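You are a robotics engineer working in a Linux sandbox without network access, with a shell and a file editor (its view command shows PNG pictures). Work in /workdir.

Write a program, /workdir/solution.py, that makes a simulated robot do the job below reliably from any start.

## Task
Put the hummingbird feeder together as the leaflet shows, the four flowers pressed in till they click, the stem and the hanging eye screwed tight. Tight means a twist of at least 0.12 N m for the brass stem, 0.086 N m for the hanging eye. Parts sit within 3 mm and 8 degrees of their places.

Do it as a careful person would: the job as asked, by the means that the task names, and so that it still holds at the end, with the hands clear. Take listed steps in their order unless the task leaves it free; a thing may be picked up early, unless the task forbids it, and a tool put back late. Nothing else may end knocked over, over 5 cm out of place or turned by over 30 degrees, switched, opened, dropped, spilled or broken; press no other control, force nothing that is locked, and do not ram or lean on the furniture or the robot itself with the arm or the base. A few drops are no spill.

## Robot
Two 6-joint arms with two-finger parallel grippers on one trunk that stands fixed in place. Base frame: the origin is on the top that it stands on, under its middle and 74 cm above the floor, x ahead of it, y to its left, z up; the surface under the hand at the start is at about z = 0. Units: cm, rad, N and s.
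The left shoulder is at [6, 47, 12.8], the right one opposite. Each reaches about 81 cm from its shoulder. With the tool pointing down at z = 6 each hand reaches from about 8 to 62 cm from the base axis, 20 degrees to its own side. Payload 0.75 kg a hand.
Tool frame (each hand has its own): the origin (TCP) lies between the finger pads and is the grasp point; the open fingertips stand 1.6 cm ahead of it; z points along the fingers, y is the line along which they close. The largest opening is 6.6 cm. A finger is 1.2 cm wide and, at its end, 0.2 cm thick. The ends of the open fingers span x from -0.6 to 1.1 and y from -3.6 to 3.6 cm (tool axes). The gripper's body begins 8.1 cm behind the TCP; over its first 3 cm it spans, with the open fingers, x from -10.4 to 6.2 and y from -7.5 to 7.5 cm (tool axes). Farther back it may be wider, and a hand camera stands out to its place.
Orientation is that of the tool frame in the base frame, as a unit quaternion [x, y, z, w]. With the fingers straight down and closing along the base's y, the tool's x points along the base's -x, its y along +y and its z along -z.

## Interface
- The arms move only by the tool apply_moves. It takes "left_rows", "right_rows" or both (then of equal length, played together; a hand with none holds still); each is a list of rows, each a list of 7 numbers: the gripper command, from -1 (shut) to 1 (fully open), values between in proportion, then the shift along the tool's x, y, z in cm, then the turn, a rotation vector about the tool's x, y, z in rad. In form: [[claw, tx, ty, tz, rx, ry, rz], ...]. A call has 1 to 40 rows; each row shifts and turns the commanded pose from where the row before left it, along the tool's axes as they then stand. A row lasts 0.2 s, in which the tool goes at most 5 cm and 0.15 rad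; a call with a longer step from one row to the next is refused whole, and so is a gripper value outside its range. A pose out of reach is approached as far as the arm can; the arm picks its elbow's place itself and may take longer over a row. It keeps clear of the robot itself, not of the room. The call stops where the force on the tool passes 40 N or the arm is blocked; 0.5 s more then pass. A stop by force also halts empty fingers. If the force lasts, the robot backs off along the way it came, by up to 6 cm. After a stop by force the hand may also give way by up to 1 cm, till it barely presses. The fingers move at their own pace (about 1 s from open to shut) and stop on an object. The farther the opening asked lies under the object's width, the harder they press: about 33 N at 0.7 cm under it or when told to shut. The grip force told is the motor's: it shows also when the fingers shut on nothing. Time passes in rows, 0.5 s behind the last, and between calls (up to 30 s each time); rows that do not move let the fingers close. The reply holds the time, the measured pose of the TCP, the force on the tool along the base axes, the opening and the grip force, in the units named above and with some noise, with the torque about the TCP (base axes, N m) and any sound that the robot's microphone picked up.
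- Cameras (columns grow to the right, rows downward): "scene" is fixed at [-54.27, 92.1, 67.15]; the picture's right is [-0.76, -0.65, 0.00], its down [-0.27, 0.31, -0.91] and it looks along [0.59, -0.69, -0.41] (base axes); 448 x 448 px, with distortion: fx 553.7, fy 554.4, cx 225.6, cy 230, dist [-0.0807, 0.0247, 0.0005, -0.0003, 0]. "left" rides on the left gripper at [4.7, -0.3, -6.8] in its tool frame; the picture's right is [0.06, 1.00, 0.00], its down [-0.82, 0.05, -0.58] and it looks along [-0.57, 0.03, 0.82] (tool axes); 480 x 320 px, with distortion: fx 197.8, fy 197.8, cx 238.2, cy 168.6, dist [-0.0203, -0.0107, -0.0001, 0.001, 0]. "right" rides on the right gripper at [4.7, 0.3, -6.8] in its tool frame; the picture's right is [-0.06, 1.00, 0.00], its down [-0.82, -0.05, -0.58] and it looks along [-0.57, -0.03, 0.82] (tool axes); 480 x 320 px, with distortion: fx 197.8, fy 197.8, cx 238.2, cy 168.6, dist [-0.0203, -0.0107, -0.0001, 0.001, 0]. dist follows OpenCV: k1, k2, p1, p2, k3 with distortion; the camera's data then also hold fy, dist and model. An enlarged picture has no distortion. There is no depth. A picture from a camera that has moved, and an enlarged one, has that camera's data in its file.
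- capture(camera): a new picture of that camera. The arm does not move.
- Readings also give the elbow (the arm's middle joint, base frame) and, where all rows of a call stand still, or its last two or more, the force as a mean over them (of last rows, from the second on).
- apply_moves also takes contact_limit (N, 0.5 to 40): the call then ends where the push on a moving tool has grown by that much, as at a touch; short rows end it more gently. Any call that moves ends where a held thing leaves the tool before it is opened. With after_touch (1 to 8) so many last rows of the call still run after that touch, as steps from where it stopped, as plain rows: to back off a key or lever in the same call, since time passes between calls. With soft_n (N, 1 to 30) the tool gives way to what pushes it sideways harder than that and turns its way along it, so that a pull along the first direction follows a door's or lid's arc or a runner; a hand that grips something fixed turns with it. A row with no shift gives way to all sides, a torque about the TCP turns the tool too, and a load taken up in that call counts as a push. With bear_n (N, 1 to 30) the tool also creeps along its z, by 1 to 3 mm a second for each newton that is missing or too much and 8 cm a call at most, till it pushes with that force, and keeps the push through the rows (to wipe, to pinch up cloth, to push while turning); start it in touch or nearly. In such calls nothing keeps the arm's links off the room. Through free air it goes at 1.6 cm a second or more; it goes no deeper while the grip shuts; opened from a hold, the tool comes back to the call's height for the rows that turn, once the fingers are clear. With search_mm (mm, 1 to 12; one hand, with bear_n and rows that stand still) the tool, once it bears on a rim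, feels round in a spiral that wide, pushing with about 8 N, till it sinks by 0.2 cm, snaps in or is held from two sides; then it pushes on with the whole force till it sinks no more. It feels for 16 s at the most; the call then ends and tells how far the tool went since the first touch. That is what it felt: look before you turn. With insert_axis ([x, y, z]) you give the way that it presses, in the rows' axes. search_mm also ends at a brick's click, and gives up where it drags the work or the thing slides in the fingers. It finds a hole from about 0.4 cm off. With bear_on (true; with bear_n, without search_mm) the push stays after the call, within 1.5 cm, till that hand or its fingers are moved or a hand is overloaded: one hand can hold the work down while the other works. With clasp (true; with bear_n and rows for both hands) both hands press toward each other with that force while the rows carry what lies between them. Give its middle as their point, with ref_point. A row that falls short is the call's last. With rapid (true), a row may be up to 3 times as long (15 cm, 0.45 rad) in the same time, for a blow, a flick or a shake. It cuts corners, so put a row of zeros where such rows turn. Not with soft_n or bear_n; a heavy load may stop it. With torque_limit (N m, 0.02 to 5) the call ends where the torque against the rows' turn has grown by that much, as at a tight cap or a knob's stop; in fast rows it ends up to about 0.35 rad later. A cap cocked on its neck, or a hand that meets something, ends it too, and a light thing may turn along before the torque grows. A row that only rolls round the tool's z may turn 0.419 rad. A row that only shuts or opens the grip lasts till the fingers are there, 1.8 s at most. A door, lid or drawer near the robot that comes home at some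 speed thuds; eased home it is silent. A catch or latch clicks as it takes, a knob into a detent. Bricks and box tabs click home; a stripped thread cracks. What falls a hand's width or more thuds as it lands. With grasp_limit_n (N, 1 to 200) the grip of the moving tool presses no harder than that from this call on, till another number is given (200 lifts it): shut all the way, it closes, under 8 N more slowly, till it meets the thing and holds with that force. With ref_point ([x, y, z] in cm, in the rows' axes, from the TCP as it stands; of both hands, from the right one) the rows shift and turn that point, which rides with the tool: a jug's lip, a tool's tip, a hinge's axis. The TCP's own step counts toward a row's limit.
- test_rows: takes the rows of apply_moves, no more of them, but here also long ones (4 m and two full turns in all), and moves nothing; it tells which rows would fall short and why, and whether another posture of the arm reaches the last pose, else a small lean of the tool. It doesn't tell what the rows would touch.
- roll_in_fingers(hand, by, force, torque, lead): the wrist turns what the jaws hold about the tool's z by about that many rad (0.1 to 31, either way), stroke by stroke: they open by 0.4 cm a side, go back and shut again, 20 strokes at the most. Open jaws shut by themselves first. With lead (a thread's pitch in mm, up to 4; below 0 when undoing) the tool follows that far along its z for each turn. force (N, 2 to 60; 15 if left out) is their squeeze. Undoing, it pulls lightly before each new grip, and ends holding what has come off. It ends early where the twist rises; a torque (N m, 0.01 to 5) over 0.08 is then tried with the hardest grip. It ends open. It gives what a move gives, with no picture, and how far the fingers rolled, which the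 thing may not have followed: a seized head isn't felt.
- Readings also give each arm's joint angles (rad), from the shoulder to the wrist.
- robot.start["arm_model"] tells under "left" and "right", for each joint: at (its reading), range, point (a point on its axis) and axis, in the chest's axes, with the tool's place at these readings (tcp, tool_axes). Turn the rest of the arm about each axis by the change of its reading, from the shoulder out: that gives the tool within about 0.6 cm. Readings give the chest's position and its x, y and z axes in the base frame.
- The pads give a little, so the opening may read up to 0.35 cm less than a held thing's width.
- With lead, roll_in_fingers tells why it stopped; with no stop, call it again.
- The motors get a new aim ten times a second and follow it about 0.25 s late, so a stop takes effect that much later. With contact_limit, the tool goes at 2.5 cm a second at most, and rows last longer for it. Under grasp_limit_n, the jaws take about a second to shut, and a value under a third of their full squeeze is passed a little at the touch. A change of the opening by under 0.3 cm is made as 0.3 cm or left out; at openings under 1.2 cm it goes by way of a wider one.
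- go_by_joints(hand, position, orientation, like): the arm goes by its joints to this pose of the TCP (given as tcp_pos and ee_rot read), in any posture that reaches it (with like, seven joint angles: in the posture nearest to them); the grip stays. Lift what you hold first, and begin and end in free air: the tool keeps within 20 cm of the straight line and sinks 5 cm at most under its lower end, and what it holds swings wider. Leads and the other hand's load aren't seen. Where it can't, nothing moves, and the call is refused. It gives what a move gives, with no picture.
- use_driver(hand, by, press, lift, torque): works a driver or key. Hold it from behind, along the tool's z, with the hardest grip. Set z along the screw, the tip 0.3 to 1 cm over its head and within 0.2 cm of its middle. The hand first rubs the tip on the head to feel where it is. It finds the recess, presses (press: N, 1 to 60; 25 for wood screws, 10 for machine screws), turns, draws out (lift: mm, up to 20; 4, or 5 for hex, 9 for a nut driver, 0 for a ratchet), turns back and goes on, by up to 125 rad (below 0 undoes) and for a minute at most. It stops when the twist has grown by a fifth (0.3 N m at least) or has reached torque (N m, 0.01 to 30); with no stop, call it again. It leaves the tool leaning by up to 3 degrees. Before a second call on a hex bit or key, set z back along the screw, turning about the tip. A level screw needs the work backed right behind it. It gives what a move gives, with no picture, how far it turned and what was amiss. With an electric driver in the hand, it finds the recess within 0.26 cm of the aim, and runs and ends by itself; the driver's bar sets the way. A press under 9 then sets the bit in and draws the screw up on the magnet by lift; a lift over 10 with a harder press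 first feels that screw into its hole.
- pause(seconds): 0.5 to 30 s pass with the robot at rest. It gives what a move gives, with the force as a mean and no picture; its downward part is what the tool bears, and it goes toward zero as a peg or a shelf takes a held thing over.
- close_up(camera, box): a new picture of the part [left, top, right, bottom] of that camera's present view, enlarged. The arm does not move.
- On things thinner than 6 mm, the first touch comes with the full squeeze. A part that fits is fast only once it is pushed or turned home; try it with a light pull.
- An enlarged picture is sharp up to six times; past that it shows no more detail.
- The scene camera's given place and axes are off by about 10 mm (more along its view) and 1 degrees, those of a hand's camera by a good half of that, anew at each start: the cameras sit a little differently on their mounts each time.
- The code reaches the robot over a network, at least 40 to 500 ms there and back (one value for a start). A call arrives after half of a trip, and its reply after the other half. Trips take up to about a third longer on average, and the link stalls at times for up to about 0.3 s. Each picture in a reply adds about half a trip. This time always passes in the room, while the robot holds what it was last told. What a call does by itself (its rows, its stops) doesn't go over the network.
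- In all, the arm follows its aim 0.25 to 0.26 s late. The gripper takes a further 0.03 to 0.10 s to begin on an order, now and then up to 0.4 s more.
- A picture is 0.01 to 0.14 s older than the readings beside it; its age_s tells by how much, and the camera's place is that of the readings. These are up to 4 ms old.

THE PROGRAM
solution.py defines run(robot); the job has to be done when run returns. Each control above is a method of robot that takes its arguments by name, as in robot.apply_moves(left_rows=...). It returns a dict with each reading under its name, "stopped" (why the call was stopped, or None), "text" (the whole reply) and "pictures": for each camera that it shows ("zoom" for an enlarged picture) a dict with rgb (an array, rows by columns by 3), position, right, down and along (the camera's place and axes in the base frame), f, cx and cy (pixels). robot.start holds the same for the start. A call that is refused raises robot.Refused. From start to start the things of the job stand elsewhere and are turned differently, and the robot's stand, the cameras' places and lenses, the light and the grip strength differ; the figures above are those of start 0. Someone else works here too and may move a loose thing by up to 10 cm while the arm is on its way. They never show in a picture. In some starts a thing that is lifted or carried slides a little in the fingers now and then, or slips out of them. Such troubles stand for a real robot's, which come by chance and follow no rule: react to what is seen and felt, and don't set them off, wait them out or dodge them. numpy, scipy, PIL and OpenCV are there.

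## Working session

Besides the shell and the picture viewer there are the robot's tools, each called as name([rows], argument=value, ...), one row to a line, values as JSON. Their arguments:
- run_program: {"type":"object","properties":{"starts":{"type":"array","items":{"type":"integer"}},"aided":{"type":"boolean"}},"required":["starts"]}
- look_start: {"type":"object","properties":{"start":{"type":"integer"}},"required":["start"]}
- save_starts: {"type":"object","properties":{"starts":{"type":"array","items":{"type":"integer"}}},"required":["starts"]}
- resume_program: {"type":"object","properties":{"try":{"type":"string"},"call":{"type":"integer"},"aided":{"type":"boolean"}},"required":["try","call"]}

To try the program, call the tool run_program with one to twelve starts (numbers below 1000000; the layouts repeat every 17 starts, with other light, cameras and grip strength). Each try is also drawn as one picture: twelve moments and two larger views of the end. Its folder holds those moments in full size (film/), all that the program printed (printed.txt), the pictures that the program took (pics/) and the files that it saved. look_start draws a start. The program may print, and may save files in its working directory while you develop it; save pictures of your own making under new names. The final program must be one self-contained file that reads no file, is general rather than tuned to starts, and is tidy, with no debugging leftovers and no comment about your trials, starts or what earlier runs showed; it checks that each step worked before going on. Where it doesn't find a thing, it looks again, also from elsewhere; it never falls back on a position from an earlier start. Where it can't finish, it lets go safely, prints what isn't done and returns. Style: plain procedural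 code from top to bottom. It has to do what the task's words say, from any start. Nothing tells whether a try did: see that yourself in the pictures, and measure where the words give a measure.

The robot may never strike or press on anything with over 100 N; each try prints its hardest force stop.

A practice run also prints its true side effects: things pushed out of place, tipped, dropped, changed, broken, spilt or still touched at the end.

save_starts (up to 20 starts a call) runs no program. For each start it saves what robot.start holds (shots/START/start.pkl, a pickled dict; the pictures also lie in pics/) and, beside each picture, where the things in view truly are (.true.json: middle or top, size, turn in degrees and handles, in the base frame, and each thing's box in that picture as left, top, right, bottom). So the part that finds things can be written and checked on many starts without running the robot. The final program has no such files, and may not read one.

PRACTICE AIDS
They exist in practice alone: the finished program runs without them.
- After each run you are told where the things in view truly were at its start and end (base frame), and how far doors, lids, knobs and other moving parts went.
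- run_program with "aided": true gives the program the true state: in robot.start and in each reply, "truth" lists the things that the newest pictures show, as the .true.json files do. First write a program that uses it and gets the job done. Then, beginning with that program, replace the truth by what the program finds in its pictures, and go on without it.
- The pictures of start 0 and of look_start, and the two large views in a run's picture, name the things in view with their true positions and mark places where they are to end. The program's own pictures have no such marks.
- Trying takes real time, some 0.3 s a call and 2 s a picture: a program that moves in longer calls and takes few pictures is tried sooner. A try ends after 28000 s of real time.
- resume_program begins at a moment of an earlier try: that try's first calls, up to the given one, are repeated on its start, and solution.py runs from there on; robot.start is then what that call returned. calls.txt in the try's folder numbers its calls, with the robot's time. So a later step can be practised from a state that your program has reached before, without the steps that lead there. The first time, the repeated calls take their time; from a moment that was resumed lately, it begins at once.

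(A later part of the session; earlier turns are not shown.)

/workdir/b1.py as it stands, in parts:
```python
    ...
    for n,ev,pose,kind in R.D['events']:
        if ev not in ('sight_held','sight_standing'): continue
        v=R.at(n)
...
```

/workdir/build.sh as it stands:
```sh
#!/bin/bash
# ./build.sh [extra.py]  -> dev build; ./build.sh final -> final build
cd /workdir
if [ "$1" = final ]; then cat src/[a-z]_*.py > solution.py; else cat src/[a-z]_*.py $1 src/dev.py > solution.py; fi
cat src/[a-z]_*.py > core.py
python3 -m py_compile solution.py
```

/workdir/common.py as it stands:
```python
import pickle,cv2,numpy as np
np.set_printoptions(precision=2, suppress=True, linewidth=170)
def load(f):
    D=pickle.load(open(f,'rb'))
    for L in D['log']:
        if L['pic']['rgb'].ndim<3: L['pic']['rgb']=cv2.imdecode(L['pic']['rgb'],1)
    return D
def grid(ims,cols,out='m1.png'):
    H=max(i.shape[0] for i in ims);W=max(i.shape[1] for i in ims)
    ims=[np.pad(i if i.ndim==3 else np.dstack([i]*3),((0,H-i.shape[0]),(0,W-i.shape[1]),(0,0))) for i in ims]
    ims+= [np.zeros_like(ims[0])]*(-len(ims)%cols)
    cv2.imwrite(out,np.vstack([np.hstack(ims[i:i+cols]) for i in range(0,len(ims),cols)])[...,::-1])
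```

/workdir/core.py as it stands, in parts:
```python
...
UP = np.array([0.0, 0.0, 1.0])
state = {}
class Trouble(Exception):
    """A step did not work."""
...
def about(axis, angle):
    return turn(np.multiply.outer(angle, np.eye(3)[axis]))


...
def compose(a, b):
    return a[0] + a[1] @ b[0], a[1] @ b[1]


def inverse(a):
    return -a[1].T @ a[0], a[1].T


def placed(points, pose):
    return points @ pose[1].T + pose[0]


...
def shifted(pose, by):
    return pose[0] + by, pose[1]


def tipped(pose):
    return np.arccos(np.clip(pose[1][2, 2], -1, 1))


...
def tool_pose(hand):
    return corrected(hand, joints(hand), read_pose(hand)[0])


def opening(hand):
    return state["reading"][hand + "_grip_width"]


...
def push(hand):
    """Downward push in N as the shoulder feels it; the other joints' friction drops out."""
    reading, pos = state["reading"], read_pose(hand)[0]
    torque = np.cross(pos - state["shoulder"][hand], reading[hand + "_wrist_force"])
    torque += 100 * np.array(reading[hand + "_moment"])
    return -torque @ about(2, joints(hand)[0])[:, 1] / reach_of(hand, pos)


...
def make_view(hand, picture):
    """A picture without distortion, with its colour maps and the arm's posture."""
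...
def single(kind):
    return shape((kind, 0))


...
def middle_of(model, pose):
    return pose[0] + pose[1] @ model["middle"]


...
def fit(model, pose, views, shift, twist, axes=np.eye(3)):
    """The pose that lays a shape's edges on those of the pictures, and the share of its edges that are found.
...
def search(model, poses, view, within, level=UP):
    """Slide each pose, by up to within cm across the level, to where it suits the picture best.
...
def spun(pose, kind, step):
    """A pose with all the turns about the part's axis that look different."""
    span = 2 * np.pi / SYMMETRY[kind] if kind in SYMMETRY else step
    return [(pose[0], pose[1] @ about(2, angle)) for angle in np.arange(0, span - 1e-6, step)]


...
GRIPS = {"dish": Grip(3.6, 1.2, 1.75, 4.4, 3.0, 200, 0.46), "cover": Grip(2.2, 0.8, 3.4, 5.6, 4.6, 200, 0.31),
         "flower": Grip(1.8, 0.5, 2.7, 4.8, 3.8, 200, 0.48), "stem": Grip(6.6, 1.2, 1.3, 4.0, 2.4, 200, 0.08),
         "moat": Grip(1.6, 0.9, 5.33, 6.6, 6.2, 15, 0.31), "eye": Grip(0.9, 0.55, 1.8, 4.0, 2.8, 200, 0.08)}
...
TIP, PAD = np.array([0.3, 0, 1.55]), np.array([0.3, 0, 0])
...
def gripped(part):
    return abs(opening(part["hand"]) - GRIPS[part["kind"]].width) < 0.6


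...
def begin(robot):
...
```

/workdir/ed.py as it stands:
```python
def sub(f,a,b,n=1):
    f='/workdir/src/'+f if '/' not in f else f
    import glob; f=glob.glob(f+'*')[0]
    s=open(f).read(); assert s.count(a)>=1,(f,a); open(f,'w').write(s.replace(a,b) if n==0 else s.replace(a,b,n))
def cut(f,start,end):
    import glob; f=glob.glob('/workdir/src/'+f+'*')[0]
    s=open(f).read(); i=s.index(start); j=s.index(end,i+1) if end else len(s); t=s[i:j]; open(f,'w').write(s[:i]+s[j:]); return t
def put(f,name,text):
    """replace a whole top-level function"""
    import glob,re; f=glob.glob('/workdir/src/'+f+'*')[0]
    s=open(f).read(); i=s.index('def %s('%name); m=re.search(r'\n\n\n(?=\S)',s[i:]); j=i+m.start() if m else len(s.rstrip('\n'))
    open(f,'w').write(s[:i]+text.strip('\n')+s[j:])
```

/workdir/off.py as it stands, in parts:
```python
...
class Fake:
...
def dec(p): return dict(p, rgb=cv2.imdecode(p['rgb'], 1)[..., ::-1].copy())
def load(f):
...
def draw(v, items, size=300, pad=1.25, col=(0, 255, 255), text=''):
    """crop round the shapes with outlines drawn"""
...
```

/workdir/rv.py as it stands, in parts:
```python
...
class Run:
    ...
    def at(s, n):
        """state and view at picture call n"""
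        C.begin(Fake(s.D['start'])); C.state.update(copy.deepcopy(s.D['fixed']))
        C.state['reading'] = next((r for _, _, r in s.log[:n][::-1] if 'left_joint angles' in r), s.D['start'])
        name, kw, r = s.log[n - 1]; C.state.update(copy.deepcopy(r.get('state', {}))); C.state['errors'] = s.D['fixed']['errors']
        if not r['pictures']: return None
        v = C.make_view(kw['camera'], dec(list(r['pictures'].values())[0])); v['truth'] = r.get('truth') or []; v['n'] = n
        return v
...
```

View /workdir/m1.png

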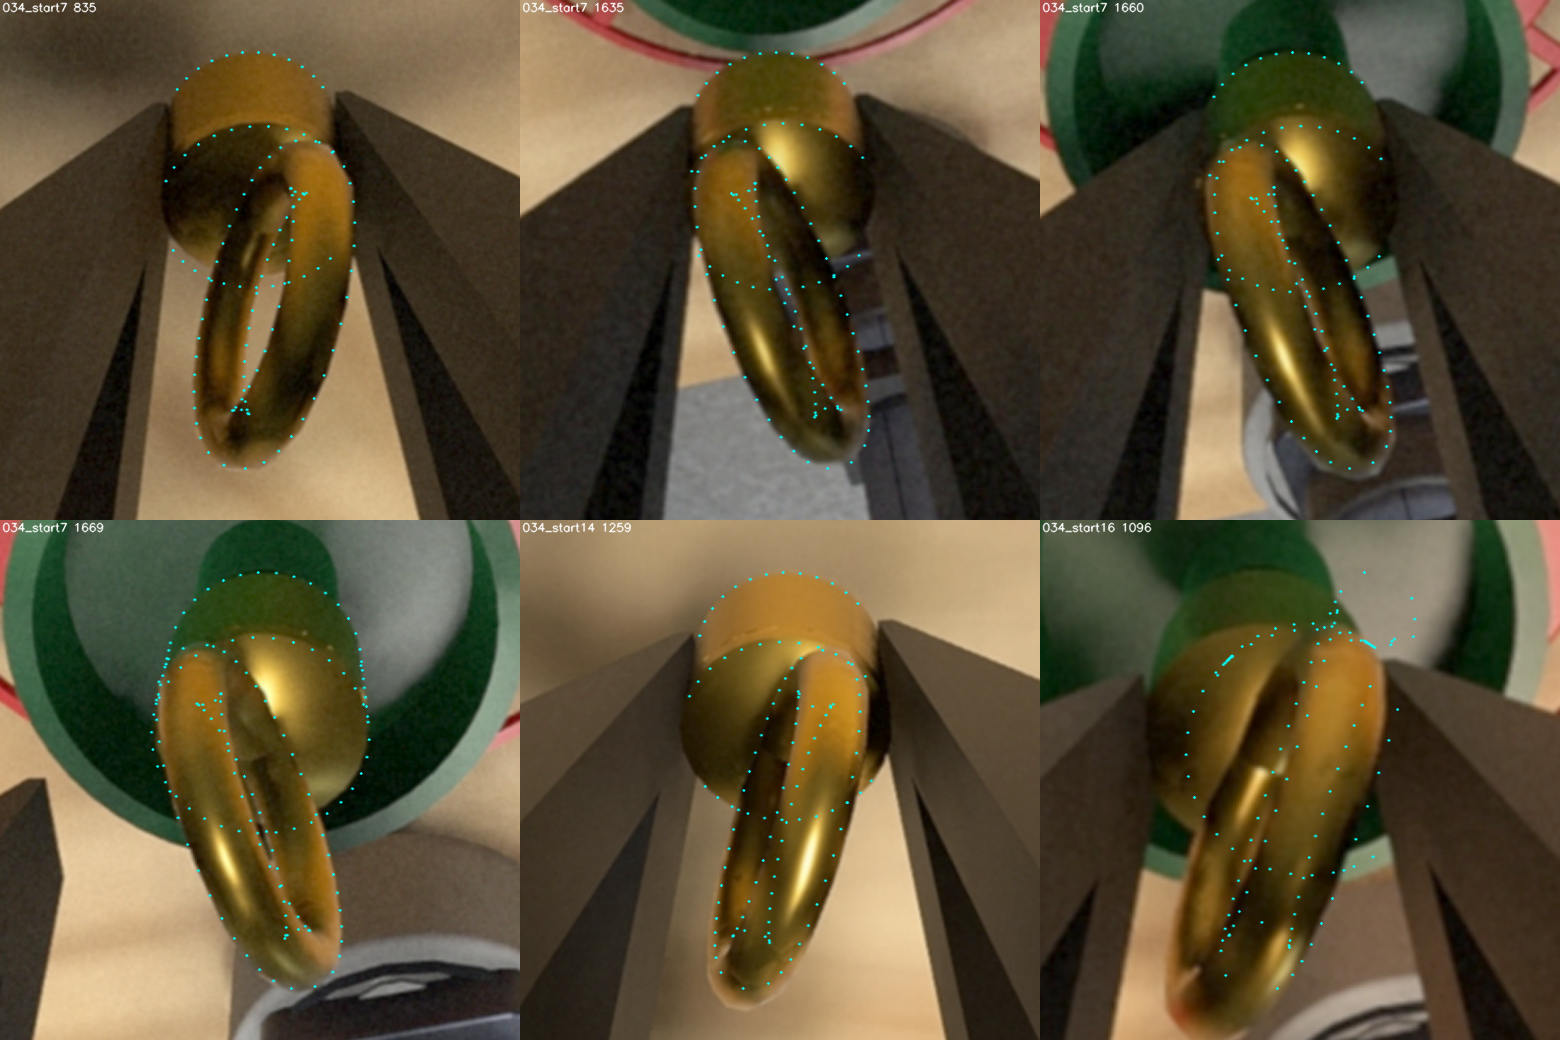

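```bash
cd /workdir; cat > t6.py <<'E'
"""true slides of held parts"""
from rv import *
for name in sys.argv[1:]:
    try: R=Run(name)
    except Exception as e: continue
    C.begin(Fake(R.D['start'])); C.state['errors']=R.D['fixed']['errors']
    prev={}; carries=0
    for n,(nm,kw,r) in enumerate(R.log,1):
        if 'left_joint angles' not in r: continue
        C.state['reading']=r
        for h in C.HANDS:
            if h+'_rows' not in kw: continue
            shut=kw[h+'_rows'][0][0]<-0.99
            if not shut: prev.pop(h,None); continue
            tool=C.tool_pose(h); T=[t for t in r.get('truth') or [] if any(k in t['name'] for k in C.NEEDED) and t['name']!='feeder']
            if h not in prev:
                if C.opening(h)<0.9: continue
                T=[t for t in T if np.linalg.norm(t['centre']-C.placed(C.TIP,tool))<2.6]
                T=[t for t in T for k in C.NEEDED if k in t['name'] and abs(C.GRIPS[k].width-C.opening(h))<0.45]
                if T: t=min(T,key=lambda t:np.linalg.norm(t['centre']-C.placed(C.TIP,tool))); prev[h]=(t['name'],C.placed(np.array(t['centre']),C.inverse(tool)),C.opening(h),tool[0]); carries+=1
                continue
            nme,loc,w,p0=prev[h]; T=[t for t in T if t['name']==nme]
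            if not T: continue
            l=min([C.placed(np.array(t['centre']),C.inverse(tool)) for t in T],key=lambda l:np.linalg.norm(l-loc))
            if np.linalg.norm(l-loc)>0.36+0.012*np.linalg.norm(tool[0]-p0): print(name,n,h[0],nme[:14],'d',l-loc,'w %.2f>%.2f'%(w,C.opening(h)),'moved',tool[0]-p0,'push %.0f'%C.push(h))
            prev[h]=(nme,l,C.opening(h),tool[0])
    print(name,'grips',carries)
E
python3 t6.py $(ls runs | grep -E "^03[234]") | cut -c1-150
```

```text
032_start12 grips 5
032_start13 67 r nectar dish d [-1.    0.04 -0.  ] w 1.70>1.70 moved [-13.68   3.31   0.92] push 0
032_start13 100 l feeder cover d [-1.02  0.24  0.08] w 3.35>3.35 moved [  0.24 -20.12  -0.41] push -4
032_start13 grips 2
032_start9 grips 1
033_start10 grips 7
033_start12 109 l feeder flower d [-0.66  0.27  0.13] w 2.54>2.54 moved [13.1  19.06  0.23] push 0
033_start12 556 r brass stem d [ 0.02 -0.6   0.03] w 1.30>1.30 moved [-11.5    8.79  -0.56] push -2
033_start12 711 r hanging eye d [-0.09  0.66 -0.02] w 1.86>1.86 moved [13.83 -4.62  0.05] push -2
033_start12 grips 12
033_start13 164 l feeder cover d [-0.89  0.2  -0.09] w 3.38>3.38 moved [  0.6  -19.82  -0.18] push -4
033_start13 361 r feeder flower d [ 0.22 -0.69 -0.03] w 2.65>2.65 moved [-13.34  17.93   2.49] push -4
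033_start13 402 r feeder flower d [ 1.78 -0.35  0.14] w 2.67>2.67 moved [-15.65  19.32  -0.31] push -3
033_start13 403 r feeder flower d [-0.51 -0.77 -0.03] w 2.67>2.67 moved [-8.35  4.89 -0.14] push -2
033_start13 445 r brass stem d [-1.55 -0.7  -0.22] w 1.30>1.30 moved [-12.92  23.47  -0.98] push -4
033_start13 481 r brass stem d [ 1.33 -0.49 -0.02] w 1.30>1.30 moved [ 0.42 -0.14 -0.11] push 11
033_start13 490 r brass stem d [ 1.32 -0.49 -0.11] w 1.30>1.30 moved [ 0.32 -0.05 -0.11] push 10
033_start13 499 r brass stem d [ 1.26 -0.51  0.01] w 1.30>1.30 moved [ 0.61 -0.18 -0.09] push 11
033_start13 512 r brass stem d [ 1.2  -0.51  0.01] w 1.30>1.30 moved [ 0.52 -0.09 -0.09] push 13
033_start13 524 r brass stem d [ 1.3  -0.48 -0.  ] w 1.30>1.30 moved [ 0.44 -0.05 -0.11] push 13
033_start13 539 r brass stem d [ 1.27 -0.51 -0.1 ] w 1.30>1.30 moved [ 0.26  0.03 -0.1 ] push 12
033_start13 554 r brass stem d [ 1.28 -0.57 -0.02] w 1.30>1.30 moved [ 0.35 -0.01 -0.12] push 13
033_start13 569 r brass stem d [ 1.27 -0.51 -0.01] w 1.30>1.30 moved [ 0.52 -0.07 -0.11] push 15
033_start13 582 r brass stem d [ 0.25  0.95 -0.04] w 1.30>1.30 moved [ 0.02  0.45 -0.03] push 5
033_start13 628 r ant moat d [-0.85 -0.39 -0.03] w 5.15>5.12 moved [12.06 26.01 12.36] push -5
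033_start13 690 r hanging eye d [ 1.61  0.56 -0.03] w 1.82>1.82 moved [ 4.1  -0.76  0.81] push -0
033_start13 718 r hanging eye d [-0.76  0.91 -0.38] w 1.88>1.88 moved [4.   4.29 1.51] push -4
033_start13 747 r hanging eye d [-1.73  0.69 -0.24] w 1.75>1.75 moved [-25.31  39.88  16.52] push -6
033_start13 grips 19
033_start15 205 r feeder flower d [ 0.61 -0.63  0.  ] w 2.67>2.67 moved [19.16  7.78  0.3 ] push -3
033_start15 495 r feeder flower d [-0.41  0.42 -0.04] w 2.68>2.68 moved [12.96  9.91  0.12] push -3
033_start15 605 r brass stem d [-0.56  0.65 -0.24] w 1.33>1.33 moved [-8.32 17.04  3.57] push -4
033_start15 636 r brass stem d [-0.22 -0.6  -0.04] w 1.33>1.33 moved [ 0.31 -0.07 -0.14] push 12
033_start15 652 r brass stem d [-0.22 -0.6  -0.03] w 1.32>1.31 moved [ 0.24  0.09 -0.13] push 7
033_start15 668 r brass stem d [-0.17 -0.66 -0.1 ] w 1.33>1.33 moved [ 0.41 -0.03 -0.1 ] push 6
033_start15 684 r brass stem d [-0.28 -0.61 -0.01] w 1.31>1.31 moved [ 0.37  0.01 -0.12] push 11
033_start15 701 r brass stem d [-0.21 -0.68  0.  ] w 1.31>1.33 moved [ 0.41  0.   -0.1 ] push 6
033_start15 724 r brass stem d [-0.19 -0.64 -0.12] w 1.33>1.33 moved [ 0.35  0.05 -0.12] push 14
033_start15 739 r brass stem d [-0.21 -0.54 -0.06] w 1.32>1.31 moved [ 0.45  0.01 -0.16] push 14
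033_start15 758 r brass stem d [-0.23 -0.63 -0.02] w 1.33>1.33 moved [ 0.56 -0.05 -0.12] push 13
033_start15 771 r brass stem d [ 0.53 -0.2  -0.05] w 1.32>1.33 moved [ 0.1   0.38 -0.05] push 5
033_start15 grips 16
033_start8 grips 1
033_start9 grips 5
034_start0 71 r feeder flower d [-0.13 -0.47  0.01] w 2.70>2.70 moved [-3.9  -7.86  0.63] push -0
034_start0 111 l ant moat d [ 0.17 -1.24 -0.05] w 5.19>5.19 moved [-6.99  6.31  0.18] push -0
034_start0 255 r feeder flower d [-0.59  0.87 -0.13] w 2.67>2.67 moved [-19.98  19.52  -0.33] push -4
034_start0 391 r feeder flower d [-1.23 -0.58 -0.32] w 2.68>2.68 moved [-16.4   11.26   0.57] push 1
034_start0 502 r feeder flower d [ 0.75 -0.23 -0.12] w 2.67>2.67 moved [-6.5  20.69  0.19] push -3
034_start0 503 r feeder flower d [-0.56 -1.02 -0.38] w 2.67>2.67 moved [-18.37  16.34  -0.17] push -2
034_start0 564 r brass stem d [-1.22 -0.44 -0.21] w 1.31>1.31 moved [-13.27  12.92   3.7 ] push -5
034_start0 601 r brass stem d [ 0.94 -0.75 -0.05] w 1.31>1.31 moved [ 0.27  0.04 -0.16] push 13
034_start0 621 r brass stem d [ 1.04 -0.65 -0.03] w 1.29>1.29 moved [ 0.48 -0.09 -0.14] push 14
034_start0 637 r brass stem d [ 1.05 -0.78 -0.08] w 1.31>1.30 moved [ 0.42 -0.05 -0.09] push 9
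034_start0 654 r brass stem d [ 1.04 -0.79  0.03] w 1.29>1.29 moved [ 0.53 -0.1  -0.08] push 12
034_start0 672 r brass stem d [ 1.05 -0.74 -0.01] w 1.30>1.31 moved [ 0.47 -0.08 -0.12] push 8
034_start0 691 r brass stem d [ 0.97 -0.78 -0.14] w 1.31>1.31 moved [ 0.54 -0.05 -0.14] push 8
034_start0 708 r brass stem d [ 0.92 -0.79 -0.01] w 1.29>1.31 moved [ 0.6  -0.06 -0.12] push 16
034_start0 729 r brass stem d [ 1.02 -0.69 -0.01] w 1.31>1.31 moved [ 0.53 -0.06 -0.12] push 10
034_start0 751 r brass stem d [ 0.56  0.77 -0.14] w 1.29>1.29 moved [ 0.05  0.44 -0.14] push 5
034_start0 828 l ant moat d [ 0.25  1.24 -0.04] w 5.26>5.26 moved [ 12.21 -11.36   6.07] push -3
034_start0 grips 20
034_start14 76 l feeder flower d [ 0.48 -0.23  0.11] w 2.65>2.65 moved [-10.29   7.71   0.58] push -1
034_start14 141 r hanging eye d [ 0.79 -0.16 -0.03] w 1.84>1.84 moved [  9.44 -24.75   0.03] push -2
034_start14 551 r brass stem d [0.13 0.01 3.66] w 1.31>1.40 moved [-0.1  -0.24  3.66] push -8
034_start14 554 r brass stem d [-0.36 -0.51  0.03] w 1.40>0.50 moved [-9.42 13.29  4.64] push -6
034_start14 705 r brass stem d [ 0.37  0.01 -0.13] w 1.30>1.31 moved [ 0.57 -0.08 -0.14] push 14
034_start14 756 r brass stem d [0.43 0.11 0.02] w 1.30>1.30 moved [ 0.45 -0.11 -0.08] push 5
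034_start14 777 r brass stem d [ 0.43  0.07 -0.  ] w 1.30>1.30 moved [ 0.46 -0.05 -0.1 ] push 9
034_start14 803 r brass stem d [ 0.44  0.09 -0.1 ] w 1.30>1.30 moved [ 0.3   0.02 -0.1 ] push 19
034_start14 820 r brass stem d [0.47 0.1  0.02] w 1.30>1.30 moved [ 0.57 -0.08 -0.09] push 9
034_start14 834 r brass stem d [0.39 0.09 0.  ] w 1.31>1.31 moved [ 0.67 -0.14 -0.1 ] push 15
034_start14 1099 r ant moat d [0.45 0.42 0.14] w 5.27>5.27 moved [-15.79  10.47  11.04] push -7
034_start14 1261 r hanging eye d [-0.2   0.05  0.34] w 1.78>1.78 moved [ 0.63  0.54 -2.75] push 4
034_start14 1353 r hanging eye d [-0.2   0.49 -0.01] w 1.75>1.75 moved [ 3.95  0.94 -2.71] push -3
034_start14 1446 r hanging eye d [0.64 0.07 0.07] w 1.76>1.76 moved [-3.35  4.93 -2.87] push 5
034_start14 1541 r hanging eye d [-0.52  0.09  0.37] w 1.78>1.78 moved [ 4.62 -4.03 -3.73] push 3
034_start14 1634 r hanging eye d [0.24 0.35 0.03] w 1.76>1.76 moved [-4.24  0.74 -3.18] push 1
034_start14 1820 r hanging eye d [-0.45  0.2  -0.03] w 1.78>1.78 moved [ 0.12 -4.01 -3.73] push 5
034_start14 1913 r hanging eye d [ 0.66  0.01 -0.03] w 1.75>1.75 moved [ 3.5  -1.92 -3.58] push -2
034_start14 grips 30
034_start15 275 r feeder flower d [-0.31 -0.68  0.  ] w 2.74>2.74 moved [-13.5    5.79   0.2 ] push -6
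034_start15 404 r feeder flower d [ 0.3  -1.03  0.12] w 2.74>2.74 moved [18.9  -5.07  0.17] push -4
034_start15 542 r brass stem d [-0.57  0.53 -0.09] w 1.31>1.31 moved [-9.25 15.48  3.6 ] push -5
034_start15 591 r brass stem d [-0.36 -0.55 -0.01] w 1.33>1.33 moved [ 0.5  -0.09 -0.11] push 13
034_start15 611 r brass stem d [-0.25 -0.53  0.04] w 1.33>1.33 moved [ 0.52 -0.06 -0.07] push 7
034_start15 627 r brass stem d [-0.34 -0.67 -0.14] w 1.31>1.33 moved [ 0.42 -0.01 -0.14] push 13
034_start15 643 r brass stem d [-0.38 -0.54 -0.01] w 1.33>1.33 moved [ 0.51 -0.06 -0.12] push 11
034_start15 658 r brass stem d [-0.2  -0.63 -0.03] w 1.32>1.31 moved [ 0.44 -0.07 -0.13] push 11
034_start15 678 r brass stem d [-0.24 -0.6  -0.12] w 1.33>1.33 moved [ 0.47 -0.09 -0.13] push 4
034_start15 698 r brass stem d [-0.25 -0.66  0.  ] w 1.31>1.31 moved [ 0.53 -0.05 -0.1 ] push 13
034_start15 718 r brass stem d [-0.3  -0.59 -0.02] w 1.33>1.33 moved [ 0.56 -0.09 -0.13] push 15
034_start15 737 r brass stem d [ 0.52 -0.24 -0.09] w 1.33>1.33 moved [ 0.1   0.31 -0.09] push 5
034_start15 821 r ant moat d [-0.22 -0.8  -0.13] w 5.15>5.15 moved [-14.68  13.19  11.61] push -7
034_start15 822 r ant moat d [-0.39  0.35 -0.05] w 5.15>5.15 moved [-7.22  3.01  4.41] push -6
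034_start15 grips 21
034_start16 71 l nectar dish d [-0.07  0.01  5.09] w 1.69>0.00 moved [0.14 0.1  0.79] push 3
034_start16 72 l nectar dish d [-0.02 -0.01  4.55] w 0.00>0.00 moved [-0.1   0.21  4.55] push -7
034_start16 74 l nectar dish d [0.26 0.08 2.07] w 0.00>0.00 moved [-0.03  0.01  2.07] push -6
034_start16 75 l nectar dish d [ 16.9  -39.72  10.16] w 0.00>0.00 moved [17.34 39.91  9.31] push 1
034_start16 146 l nectar dish d [-0.06  0.46 -0.02] w 1.69>1.69 moved [2.26 1.02 0.38] push -2
034_start16 625 r brass stem d [ 0.   -0.02  3.41] w 1.32>0.50 moved [-0.08 -0.38  3.51] push -3
034_start16 629 r brass stem d [-0.07 -0.51 -0.31] w 0.50>0.63 moved [-0.92  1.09 -0.29] push 20
034_start16 761 r brass stem d [-0.32 -0.18 -0.08] w 1.32>1.32 moved [ 0.28 -0.03 -0.08] push 5
034_start16 776 r brass stem d [-0.31 -0.22 -0.02] w 1.32>1.32 moved [ 0.34 -0.01 -0.12] push 12
034_start16 808 r brass stem d [-0.41 -0.16 -0.07] w 1.32>1.32 moved [ 0.52 -0.09 -0.17] push 14
034_start16 821 r brass stem d [-0.31 -0.2  -0.12] w 1.30>1.32 moved [ 0.36  0.03 -0.12] push 5
034_start16 834 r brass stem d [-0.32 -0.21 -0.02] w 1.32>1.32 moved [ 0.31  0.03 -0.12] push 12
034_start16 850 r brass stem d [-0.35 -0.22 -0.16] w 1.30>1.32 moved [ 0.41 -0.02 -0.26] push 13
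034_start16 866 r brass stem d [ 0.19 -0.37 -0.12] w 1.30>1.32 moved [ 0.07  0.34 -0.12] push -0
034_start16 1131 r hanging eye d [-0.51 -0.35 -0.03] w 1.76>1.76 moved [ 0.53  0.03 -0.1 ] push 17
034_start16 1159 r hanging eye d [-0.53 -0.34 -0.01] w 1.75>1.75 moved [ 0.43 -0.02 -0.01] push 7
034_start16 1185 r hanging eye d [-0.53 -0.36  0.07] w 1.75>1.75 moved [ 0.88 -0.18 -0.03] push 13
034_start16 1212 r hanging eye d [-0.45 -0.3  -0.04] w 1.75>1.75 moved [ 0.59 -0.03 -0.04] push 14
034_start16 1238 r hanging eye d [-0.47 -0.28 -0.08] w 1.78>1.76 moved [ 0.65 -0.01 -0.08] push 10
034_start16 1258 r hanging eye d [-0.56 -0.36 -0.01] w 1.75>1.75 moved [ 0.59 -0.07 -0.01] push 8
034_start16 1281 r hanging eye d [-0.45 -0.29 -0.04] w 1.79>1.79 moved [ 0.48  0.07 -0.04] push 11
034_start16 1305 r hanging eye d [-0.47 -0.21 -0.03] w 1.79>1.79 moved [ 0.61 -0.08 -0.03] push 5
034_start16 1323 r hanging eye d [-0.52 -0.18 -0.12] w 1.75>1.75 moved [ 0.61 -0.03 -0.02] push 9
034_start16 1346 r hanging eye d [-0.44 -0.32 -0.05] w 1.79>1.79 moved [ 0.43  0.06 -0.05] push 17
034_start16 1366 r hanging eye d [-0.44 -0.26  0.04] w 1.75>1.75 moved [ 0.36 -0.02 -0.06] push 9
034_start16 1390 r hanging eye d [-0.46 -0.34 -0.04] w 1.76>1.75 moved [ 0.52  0.01 -0.04] push 8
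034_start16 grips 34
034_start2 519 r brass stem d [-0.01  0.08  0.39] w 1.33>1.33 moved [ 0.15  0.07 -0.22] push 3
034_start2 532 r brass stem d [-0.44 -0.01 -0.02] w 1.33>1.33 moved [ 0.32  0.08 -0.13] push 13
034_start2 556 r brass stem d [-0.41 -0.04 -0.01] w 1.31>1.31 moved [ 0.36  0.   -0.11] push 11
034_start2 576 r brass stem d [-0.38  0.06 -0.1 ] w 1.33>1.33 moved [ 0.42  0.01 -0.1 ] push 6
034_start2 600 r brass stem d [-0.53  0.03  0.  ] w 1.31>1.31 moved [ 0.45 -0.01 -0.1 ] push 15
034_start2 622 r brass stem d [-0.44  0.02 -0.04] w 1.33>1.33 moved [ 0.72 -0.14 -0.14] push 15
034_start2 647 r brass stem d [-0.45  0.08 -0.12] w 1.33>1.33 moved [ 0.35  0.03 -0.12] push 11
034_start2 669 r brass stem d [-0.39  0.03 -0.02] w 1.31>1.30 moved [ 0.39 -0.03 -0.12] push 12
034_start2 850 r hanging eye d [2.22 0.2  2.15] w 1.85>1.90 moved [-0.34 -0.05  3.17] push -8
034_start2 853 r hanging eye d [ 0.1  -0.08  0.46] w 1.90>0.00 moved [ 0.08 -0.04  0.21] push 0
034_start2 854 r hanging eye d [ 2.99 -0.07  5.43] w 0.00>0.00 moved [ 1.04 -1.32  5.97] push -6
034_start2 856 r hanging eye d [ 2.6  -0.29  2.66] w 0.00>0.00 moved [-0.18 -0.1   3.73] push -6
034_start2 857 r hanging eye d [-9.12  6.8  11.91] w 0.00>0.00 moved [-2.68 -4.45 10.  ] push -1
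034_start2 858 r hanging eye d [0.65 0.63 0.11] w 0.00>0.00 moved [-0.11 -0.12  0.22] push -1
034_start2 1050 r hanging eye d [-0.72 -0.07 -0.17] w 1.79>1.76 moved [ 0.45 -0.05 -0.  ] push 9
034_start2 1081 r hanging eye d [-0.77  0.2  -0.41] w 1.89>1.78 moved [-0.02 -0.   -0.21] push 13
034_start2 1101 r hanging eye d [-0.47 -0.25 -0.02] w 1.79>1.79 moved [ 0.53  0.16 -0.02] push 13
034_start2 1128 r hanging eye d [-0.51 -0.15 -0.04] w 1.82>1.79 moved [ 0.13  0.1  -0.14] push 14
034_start2 1147 r hanging eye d [-0.56 -0.2  -0.06] w 1.79>1.79 moved [ 0.74  0.06 -0.06] push 11
034_start2 1172 r hanging eye d [-0.46 -0.15  0.04] w 1.76>1.76 moved [ 0.67  0.15 -0.06] push 12
034_start2 1197 r hanging eye d [-0.56 -0.2  -0.03] w 1.79>1.79 moved [ 0.29  0.19 -0.03] push 7
034_start2 1219 r hanging eye d [-0.56 -0.17  0.02] w 1.79>1.79 moved [ 0.57  0.15 -0.08] push 14
034_start2 1241 r hanging eye d [-0.49 -0.23 -0.07] w 1.79>1.79 moved [ 0.75  0.11 -0.07] push 16
034_start2 grips 78
034_start7 84 l ant moat d [-1.76  0.1  -0.01] w 5.27>5.27 moved [-6.58  1.29  0.38] push -0
034_start7 119 l nectar dish d [ 0.04 -0.76 -0.04] w 1.68>1.68 moved [-10.45  -6.43   0.08] push -1
034_start7 227 r feeder flower d [ 0.05 -0.27 -0.68] w 2.65>2.53 moved [-17.96  23.88   0.11] push -1
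034_start7 368 r feeder flower d [-0.8   0.18 -0.07] w 2.71>2.71 moved [-22.78  19.96  -0.28] push -3
034_start7 435 r feeder flower d [0.66 0.51 0.08] w 2.65>2.65 moved [-0.04 32.24 -0.14] push -2
034_start7 498 r brass stem d [ 0.77  1.03 -0.02] w 1.31>1.31 moved [-5.6  12.87  3.67] push -4
034_start7 532 r brass stem d [-1.05  0.18 -0.07] w 1.31>1.31 moved [ 0.2   0.07 -0.16] push 15
034_start7 547 r brass stem d [-1.15  0.15 -0.12] w 1.29>1.29 moved [ 0.3   0.01 -0.11] push 12
034_start7 562 r brass stem d [-1.19  0.19 -0.09] w 1.31>1.31 moved [ 0.47 -0.01 -0.09] push 7
034_start7 582 r brass stem d [-1.11  0.16 -0.  ] w 1.31>1.31 moved [ 0.41 -0.04 -0.1 ] push 13
034_start7 603 r brass stem d [-1.06  0.15  0.01] w 1.29>1.31 moved [ 0.5  -0.04 -0.09] push 12
034_start7 615 r brass stem d [-1.18  0.18 -0.1 ] w 1.31>1.31 moved [ 0.73 -0.11 -0.1 ] push 13
034_start7 629 r brass stem d [-1.08  0.1  -0.02] w 1.29>1.29 moved [ 0.67 -0.11 -0.12] push 4
034_start7 643 r brass stem d [-1.03  0.17  0.02] w 1.31>1.31 moved [ 0.72 -0.2  -0.08] push 7
034_start7 655 r brass stem d [ 0.03 -0.75 -0.  ] w 1.29>1.29 moved [ 0.03  0.32 -0.  ] push 4
034_start7 801 r hanging eye d [ 0.17 -0.88 -0.25] w 1.96>1.96 moved [-1.92 -1.23  1.55] push -0
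034_start7 1011 r hanging eye d [ 0.29 -0.34 -0.05] w 1.75>1.75 moved [ 3.44 -0.92 -2.75] push -2
034_start7 1352 r hanging eye d [-0.41  0.22  0.07] w 1.75>1.75 moved [-3.69  8.1  -2.22] push -1
034_start7 1523 r hanging eye d [-0.84 -0.24 -0.04] w 1.75>1.75 moved [ 1.67  0.67 -2.95] push -2
034_start7 1661 r hanging eye d [-1.63  0.15 -0.07] w 1.75>1.75 moved [ 0.73 -0.08 -0.13] push 19
034_start7 1691 r hanging eye d [-1.43  0.12  0.05] w 1.75>1.75 moved [ 0.31 -0.01 -0.05] push 13
034_start7 1717 r hanging eye d [-1.47  0.21 -0.06] w 1.77>1.77 moved [ 0.35  0.04 -0.05] push 8
034_start7 1747 r hanging eye d [-1.49  0.04 -0.05] w 1.75>1.75 moved [ 0.68 -0.04 -0.05] push 13
034_start7 1776 r hanging eye d [-1.4   0.47  0.05] w 1.84>1.84 moved [ 0.62 -0.25 -0.05] push 7
034_start7 1804 r hanging eye d [-1.49  0.07  0.04] w 1.77>1.77 moved [ 0.48 -0.05 -0.06] push 12
034_start7 1829 r hanging eye d [-1.47  0.09 -0.04] w 1.77>1.77 moved [ 0.35  0.   -0.04] push 12
034_start7 1857 r hanging eye d [-1.48  0.08 -0.06] w 1.77>1.77 moved [ 0.78 -0.07 -0.06] push 16
034_start7 1879 r hanging eye d [-1.41  0.03 -0.06] w 1.77>1.77 moved [ 0.67 -0.04 -0.06] push 14
034_start7 1902 r hanging eye d [-1.39  0.04 -0.04] w 1.77>1.77 moved [ 0.64 -0.05 -0.04] push 8
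034_start7 1930 r hanging eye d [-1.5  -0.06 -0.05] w 1.75>1.75 moved [ 0.81  0.05 -0.05] push 11
034_start7 1961 r hanging eye d [-1.58  0.01 -0.06] w 1.75>1.75 moved [ 0.72 -0.04 -0.06] push 12
034_start7 grips 43
```

```bash
cd /workdir; cat > b3.py <<'E'
"""cache the held sightings, with their states"""
from rv import *
cases=pickle.load(open('held.pkl','rb')); R=None
for c in cases:
    if R is None or R.name!=c['run']: R=Run(c['run'])
    for s in c['steps']:
        R.at(s['n']); nm,kw,r=R.log[s['n']-1]
        s['pic']=list(r['pictures'].values())[0]; s['state']={k:copy.deepcopy(v) for k,v in C.state.items() if k not in ('robot','table','fixtures')}
        s['state']['reading']={k:v for k,v in s['state']['reading'].items() if k not in ('pictures','state','truth')}
pickle.dump(cases,open('held2.pkl','wb'))
E
python3 b3.py; ls -la held2.pkl
cat > b4.py <<'E'
from rv import *
cases=pickle.load(open('held2.pkl','rb'))
def view_of(c,s):
    C.state.clear(); C.state.update(copy.deepcopy(s['state'])); return C.make_view(c['part']['hand'],dec(s['pic']))
if __name__=='__main__':
  for c in cases:
    if c['kind']!=sys.argv[1] or c['err'] is None: continue
    for s in c['steps'][:4]:
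        if s['truth'] is None or (len(c['steps'])==1 and c['run'][-1]=='7'): continue
        v=view_of(c,s); tool=C.tool_pose(v['hand']); m=C.single(c['kind']); out=[]
        for slide in (0,-0.4,0.4,0.8,1.2):
            p0=C.compose(tool,C.shifted(c['part']['held'],slide*C.UP))
            if slide: p0=C.search(m,[p0],v,0.5,tool[1][:,2])[0][1]
            p,sh=C.fit(m,p0,[v],[0.3,0.15,0.2],[0.04,0.06,0.15],tool[1]); ma=C.search(m,[p],v,0)[0][0]
            e=C.middle_of(m,p)-s['truth']['centre']-c['err']
            out.append('%.2f %.2f z%+.2f t%+2.0f'%(sh,ma,e[2],np.degrees(C.tipped(p))-s['truth']['tilt']))
        print(c['run'][9:],s['n'],' | '.join(out))
E
python3 b4.py eye
```

```text
-rw-r--r-- 1 agent agent 12423761 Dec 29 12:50 held2.pkl
2 852 0.33 -0.10 z+3.20 t-0 | 0.40 0.05 z+3.03 t+1 | 0.37 0.01 z+2.73 t+1 | 0.33 -0.02 z+2.64 t+1 | 0.35 -0.05 z+2.54 t-1
2 931 0.58 0.58 z+0.05 t+0 | 0.49 0.60 z+0.13 t+2 | 0.55 0.61 z-0.00 t+2 | 0.45 0.55 z-0.08 t+2 | 0.42 0.42 z-0.41 t+2
2 970 0.66 0.79 z+0.05 t-7 | 0.43 0.61 z+0.41 t-6 | 0.69 0.81 z-0.39 t-7 | 0.64 0.74 z-1.04 t-9 | 0.60 0.55 z-1.39 t-8
2 1009 0.69 0.60 z+0.10 t+1 | 0.55 0.50 z+0.34 t+1 | 0.61 0.61 z-0.32 t+1 | 0.56 0.62 z-0.68 t+1 | 0.48 0.55 z-1.16 t+1
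2 1034 0.66 0.62 z-0.03 t-1 | 0.54 0.46 z+0.47 t-0 | 0.57 0.63 z-0.45 t+1 | 0.60 0.59 z-0.75 t-1 | 0.55 0.58 z-1.21 t-0
2 1046 0.65 0.52 z-0.06 t+1 | 0.53 0.44 z+0.28 t+2 | 0.59 0.51 z-0.40 t+0 | 0.58 0.51 z-0.77 t+1 | 0.50 0.50 z-1.08 t+2
7 1607 0.72 0.63 z+0.07 t+1 | 0.71 0.62 z+0.25 t+3 | 0.63 0.61 z-0.26 t+0 | 0.63 0.59 z-0.70 t+1 | 0.58 0.59 z-1.14 t+1
7 1635 0.55 0.49 z+0.20 t-0 | 0.60 0.41 z+0.56 t+1 | 0.68 0.57 z-0.07 t+1 | 0.60 0.58 z-0.58 t-0 | 0.55 0.58 z-1.02 t+0
7 1660 0.54 0.40 z+0.07 t+3 | 0.59 0.37 z+0.53 t+2 | 0.66 0.51 z-0.34 t+2 | 0.62 0.51 z-0.72 t+3 | 0.58 0.52 z-1.03 t+3
14 139 0.54 0.56 z-0.12 t-3 | 0.47 0.46 z+0.01 t-4 | 0.60 0.62 z-0.23 t-3 | 0.55 0.62 z-0.33 t-3 | 0.41 0.50 z-0.60 t-4
14 1165 0.69 0.60 z-0.02 t-0 | 0.43 0.46 z+0.36 t-1 | 0.66 0.60 z-0.37 t-0 | 0.60 0.61 z-0.82 t-0 | 0.60 0.56 z-1.10 t-0
14 1259 0.65 0.59 z+0.05 t+2 | 0.60 0.51 z+0.38 t+2 | 0.63 0.62 z-0.42 t+1 | 0.59 0.63 z-0.76 t+1 | 0.57 0.64 z-1.17 t+0
14 1351 0.71 0.70 z+0.02 t+2 | 0.68 0.67 z+0.19 t+3 | 0.66 0.70 z-0.42 t+1 | 0.63 0.70 z-0.81 t+1 | 0.60 0.68 z-1.21 t+0
14 1444 0.71 0.63 z+0.06 t+3 | 0.66 0.60 z+0.26 t+4 | 0.67 0.68 z-0.31 t+2 | 0.63 0.66 z-0.75 t+2 | 0.57 0.65 z-1.06 t+1
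14 1539 0.65 0.64 z+0.01 t+2 | 0.70 0.61 z+0.22 t+3 | 0.67 0.67 z-0.36 t+2 | 0.58 0.65 z-0.74 t+1 | 0.60 0.67 z-1.14 t+1
14 1632 0.67 0.68 z+0.02 t+3 | 0.65 0.62 z+0.28 t+3 | 0.64 0.70 z-0.41 t+2 | 0.64 0.72 z-0.80 t+2 | 0.59 0.67 z-1.15 t+1
14 1728 0.71 0.58 z-0.05 t+1 | 0.51 0.52 z+0.32 t+1 | 0.67 0.62 z-0.35 t+1 | 0.59 0.53 z-0.77 t+0 | 0.57 0.56 z-1.17 t-0
14 1818 0.72 0.62 z-0.03 t+2 | 0.65 0.47 z+0.24 t+3 | 0.67 0.63 z-0.33 t+1 | 0.62 0.61 z-0.79 t+1 | 0.61 0.57 z-1.11 t+1
14 1911 0.66 0.69 z-0.01 t+3 | 0.68 0.64 z+0.34 t+3 | 0.65 0.67 z-0.30 t+2 | 0.63 0.66 z-0.69 t+1 | 0.58 0.67 z-1.15 t+1
15 72 0.55 0.50 z-0.12 t+3 | 0.54 0.61 z+0.39 t+1 | 0.43 0.70 z-0.36 t+2 | 0.50 0.64 z-0.78 t+2 | 0.39 0.41 z-1.15 t+1
15 898 0.77 0.76 z-0.21 t-4 | 0.62 0.58 z+0.34 t-4 | 0.70 0.59 z-0.57 t-5 | 0.68 0.55 z-0.81 t-5 | 0.59 0.59 z-1.32 t-5
15 938 0.71 0.73 z-0.09 t+2 | 0.69 0.70 z+0.30 t+3 | 0.67 0.75 z-0.46 t+1 | 0.59 0.76 z-0.73 t+0 | 0.60 0.69 z-1.25 t+2
15 966 0.62 0.63 z-0.20 t-2 | 0.35 0.50 z+0.31 t-1 | 0.46 0.64 z-0.55 t+0 | 0.53 0.66 z-0.77 t-1 | 0.48 0.67 z-1.26 t-2
15 990 0.60 0.46 z-0.09 t+1 | 0.35 0.41 z+0.35 t+2 | 0.55 0.47 z-0.30 t+0 | 0.47 0.51 z-0.81 t+2 | 0.44 0.52 z-1.22 t+2
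15 994 0.64 0.59 z-0.15 t+0 | 0.41 0.48 z+0.32 t+2 | 0.52 0.65 z-0.50 t-0 | 0.54 0.68 z-0.73 t+1 | 0.52 0.68 z-1.12 t+0
15 1199 0.61 0.61 z-0.04 t+2 | 0.68 0.58 z+0.25 t+3 | 0.70 0.57 z-0.18 t+2 | 0.55 0.60 z-0.68 t+0 | 0.58 0.63 z-1.12 t+0
15 1226 0.45 0.64 z-0.10 t+0 | 0.58 0.56 z+0.35 t+2 | 0.63 0.63 z-0.22 t+0 | 0.47 0.65 z-0.79 t-0 | 0.55 0.65 z-1.14 t+0
15 1249 0.65 0.58 z+0.04 t+0 | 0.67 0.58 z+0.38 t+2 | 0.51 0.65 z-0.36 t+1 | 0.47 0.67 z-0.69 t+1 | 0.49 0.65 z-1.07 t+0
16 1005 0.43 0.38 z-0.00 t+1 | 0.50 0.57 z+0.17 t-0 | 0.53 0.57 z-0.47 t-1 | 0.63 0.52 z-0.82 t+2 | 0.46 0.33 z-1.53 t+2
16 1045 0.52 0.56 z-0.11 t+2 | 0.53 0.48 z+0.38 t+2 | 0.51 0.57 z-0.44 t+1 | 0.46 0.59 z-0.81 t+1 | 0.47 0.58 z-1.27 t+2
16 1071 0.35 0.20 z+0.90 t+1 | 0.48 0.23 z+1.26 t+1 | 0.43 0.33 z+0.52 t+1 | 0.48 0.45 z+0.06 t+0 | 0.48 0.51 z-0.25 t+0
16 1096 0.41 0.19 z+1.02 t+2 | 0.35 0.17 z+1.33 t+1 | 0.44 0.32 z+0.55 t+1 | 0.46 0.44 z+0.19 t+2 | 0.48 0.47 z-0.26 t-0
16 1100 0.43 0.27 z+0.96 t+0 | 0.48 0.32 z+1.30 t+2 | 0.49 0.37 z+0.48 t+2 | 0.46 0.44 z+0.04 t+1 | 0.54 0.56 z-0.35 t-0
```

```bash
cd /workdir; python3 - <<'E'
from ed import *
put('i_','sight_held','''
def surprise(part, pose):
    """How unlikely it is that a held part has come to this pose: it may slide down or swing, but hardly stray sideways."""
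    tool = tool_pose(part["hand"])
    before, pads = compose(tool, part["held"]), placed(TIP, tool)
    moved = placed(placed(pads, inverse(before)), pose) - pads
    swing = np.linalg.norm(pose[1][:, 2] - before[1][:, 2])
    return min(2 * moved[2] ** 2, 0.08) + min(3 * moved[:2] @ moved[:2], 0.3) + min(4 * swing ** 2, 0.12)


def sight_held(view, part):
    """Note how a part sits in the fingers, where it may have slid, swung or spun; returns its pose."""
    kind, tool = part["kind"], tool_pose(part["hand"])
    model, before = single(kind), compose(tool, part["held"])
    swings = [(TIP - rot @ TIP, rot) for rot in about(1, np.arange(-8, 9) * 0.04)]
    poses = [compose(tool, compose(swing, part["held"])) for swing in swings] + spun(before, kind, 0.15)
    poses += [shifted(before, -slide * UP) for slide in np.arange(-0.6, 4.5 if kind == "stem" else 1.6, 0.2)]
    found = sorted(search(model, poses, view, 0.6, tool[1][:, 2]), key=lambda each: surprise(part, each[1]) - each[0])
    fits = [fit(model, pose, [view], [0.2, 0.15, 0.1], [0.03, 0.04, 0.15], tool[1]) for _, pose in found[:6]]
    pose, share = max(fits, key=lambda each: each[1] - surprise(part, each[0]))
    if share < 0.3 or not gripped(part):
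        raise Trouble("the %s does not sit in the fingers as it should" % kind)
    part["held"] = compose(inverse(tool), pose)
    return pose
''')
E
./build.sh
cat > b2.py <<'E'
"""replay the held sightings with the present code: b2.py kinds [slide] [-q]"""
from b4 import *
kinds=sys.argv[1].split(','); slide=float(sys.argv[2]); rows=[]
for c in cases:
    if c['kind'] not in kinds or c['err'] is None: continue
    part=copy.deepcopy(c['part']); out=[]; bad=False
    for i,s in enumerate(c['steps']):
        v=view_of(c,s); C.state['parts']=[p for p in C.state['parts'] if 'held' not in p]+[part]
        if slide and i==min(1,len(c['steps'])-1):
            tool=C.tool_pose(part['hand']); part['held']=C.compose(C.inverse(tool),C.shifted(C.compose(tool,part['held']),slide*C.UP))
        try: pose=C.sight_held(v,part); tr=''
        except C.Trouble: pose=C.compose(C.tool_pose(part['hand']),part['held']); tr='X'
        sh=C.fit(C.single(c['kind']),pose,[v],1e-4,1e-4)[1]
        if s['truth'] is None: continue
        e=C.middle_of(C.single(c['kind']),pose)-s['truth']['centre']-c['err']; dt=np.degrees(C.tipped(pose))-s['truth']['tilt']
        out.append('%d%s %.2f z%+.2f t%+.0f'%(s['n'],tr,sh,e[2],dt)); rows.append((abs(e[2]),abs(dt),sh)); bad|=abs(e[2])>0.3 or abs(dt)>5 or tr=='X'
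    if bad and '-q' not in sys.argv: print(c['run'][4:],c['kind'],' | '.join(out))
rows=np.array(rows); print(len(rows),'z',np.percentile(rows[:,0],[50,90,97]),'t',np.percentile(rows[:,1],[50,90,97]),'share',np.percentile(rows[:,2],[3,10,50]))
E
(time python3 b2.py eye,stem 0 > o1.txt; python3 b2.py eye,stem 0.5 >> o1.txt) & (python3 b2.py flower,moat,dish,cover 0 > o2.txt;  python3 b2.py flower,moat,dish,cover 0.5 >> o2.txt); wait; cat o1.txt o2.txt
```

```text
start2 eye 852 0.35 z+3.25 t-6
start2 eye 970 0.67 z+0.04 t-7
start15 eye 938 0.74 z-0.06 t+5 | 966 0.59 z-0.10 t-2 | 990 0.62 z-0.14 t+3 | 994 0.66 z-0.15 t+1 | 1016 0.71 z-0.10 t-2 | 1037 0.43 z-0.18 t+3 | 1041 0.49 z-0.12 t+3 | 1055 0.45 z-0.61 t+4 | 1059 0.45 z-0.71 t+8 | 1072 0.50 z-0.73 t+9 | 1076 0.47 z-0.51 t-1 | 1100 0.49 z-0.61 t+2
73 z [0.08 0.27 0.7 ] t [1.08 3.9  6.69] share [0.45 0.51 0.69]
start2 eye 852 0.33 z+2.89 t-0
start2 eye 970 0.71 z-0.33 t-7
start7 stem 497 0.68 z-0.04 t+0 | 520 0.63 z+0.39 t+1 | 530 0.68 z-0.12 t-1
start7 eye 800 0.73 z-0.76 t+0
start15 eye 72 0.55 z+0.48 t-4
start15 stem 541 0.71 z-0.03 t-0 | 560 0.69 z-0.22 t-1 | 576 0.68 z-0.32 t+0 | 579 0.72 z-0.37 t-0 | 589 0.69 z-0.32 t+1
start15 eye 938 0.74 z-0.06 t+5 | 966 0.56 z+0.38 t+2 | 990 0.68 z+0.19 t+4 | 994 0.69 z+0.22 t+2 | 1016 0.73 z+0.26 t-3 | 1037 0.44 z+0.39 t+1 | 1041 0.52 z+0.46 t+2 | 1055 0.53 z+0.38 t-1 | 1059 0.62 z+0.23 t+3 | 1072 0.66 z+0.22 t-1 | 1076 0.69 z-0.03 t-4 | 1100 0.71 z-0.07 t-1
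73 z [0.1  0.38 0.48] t [0.99 3.53 4.25] share [0.51 0.57 0.68]
start0 cover 180X 0.18 z-0.10 t+0 | 187 0.39 z+0.08 t-1
start0 flower 500 0.79 z-0.05 t+0 | 508 0.81 z-0.47 t-0
start2 flower 432 0.64 z-0.10 t-2 | 439 0.58 z-0.25 t-10
start7 flower 433 0.78 z+0.01 t-5 | 439 0.74 z-0.00 t-5
start16 flower 566 0.82 z-0.04 t+1 | 573 0.46 z-0.89 t+1
83 z [0.05 0.13 0.24] t [0.56 2.34 4.16] share [0.39 0.47 0.76]
start0 cover 180X 0.18 z-0.10 t+0 | 187 0.35 z+0.16 t-1
start0 flower 459 0.69 z+0.57 t-3
start0 flower 500 0.79 z-0.05 t+0 | 508 0.79 z-0.53 t-1
start2 flower 390 0.64 z+0.51 t-3
start2 flower 432 0.64 z-0.10 t-2 | 439 0.59 z-0.16 t-8
start7 flower 433 0.78 z+0.01 t-5 | 439 0.76 z+0.08 t-5
start14 flower 75 0.58 z+0.35 t-9
start16 dish 70 0.49 z-0.31 t+0
83 z [0.06 0.19 0.44] t [0.59 2.43 5.2 ] share [0.37 0.49 0.76]
real	0m26.930s
user	0m20.596s
sys	0m0.192s
```

```bash
cd /workdir; cat > b5.py <<'E'
"""draw replayed held sightings: b5.py run:n ..."""
from b4 import *
want=[tuple(map(int,a.split(':'))) for a in sys.argv[1:]]; ims=[]
for c in cases:
    st=int(c['run'][9:])
    if not any((st,s['n']) in want for s in c['steps']): continue
    part=copy.deepcopy(c['part'])
    for s in c['steps']:
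        v=view_of(c,s); C.state['parts']=[p for p in C.state['parts'] if 'held' not in p]+[part]; prior=C.compose(C.tool_pose(part['hand']),part['held'])
        try: pose=C.sight_held(v,part)
        except C.Trouble: pose=prior
        if (st,s['n']) in want:
            m=C.single(c['kind']); ims.append(draw(v,[(m,pose),(m,prior)],400,text='%d %d w%.2f t%s'%(st,s['n'],v['opening'],s['truth'] and s['truth']['tilt'])))
grid(ims,4)
E
python3 b5.py 16:566 16:573 0:180 0:187 0:508 2:439 15:1037 15:1055
```

```text
(no output)
```

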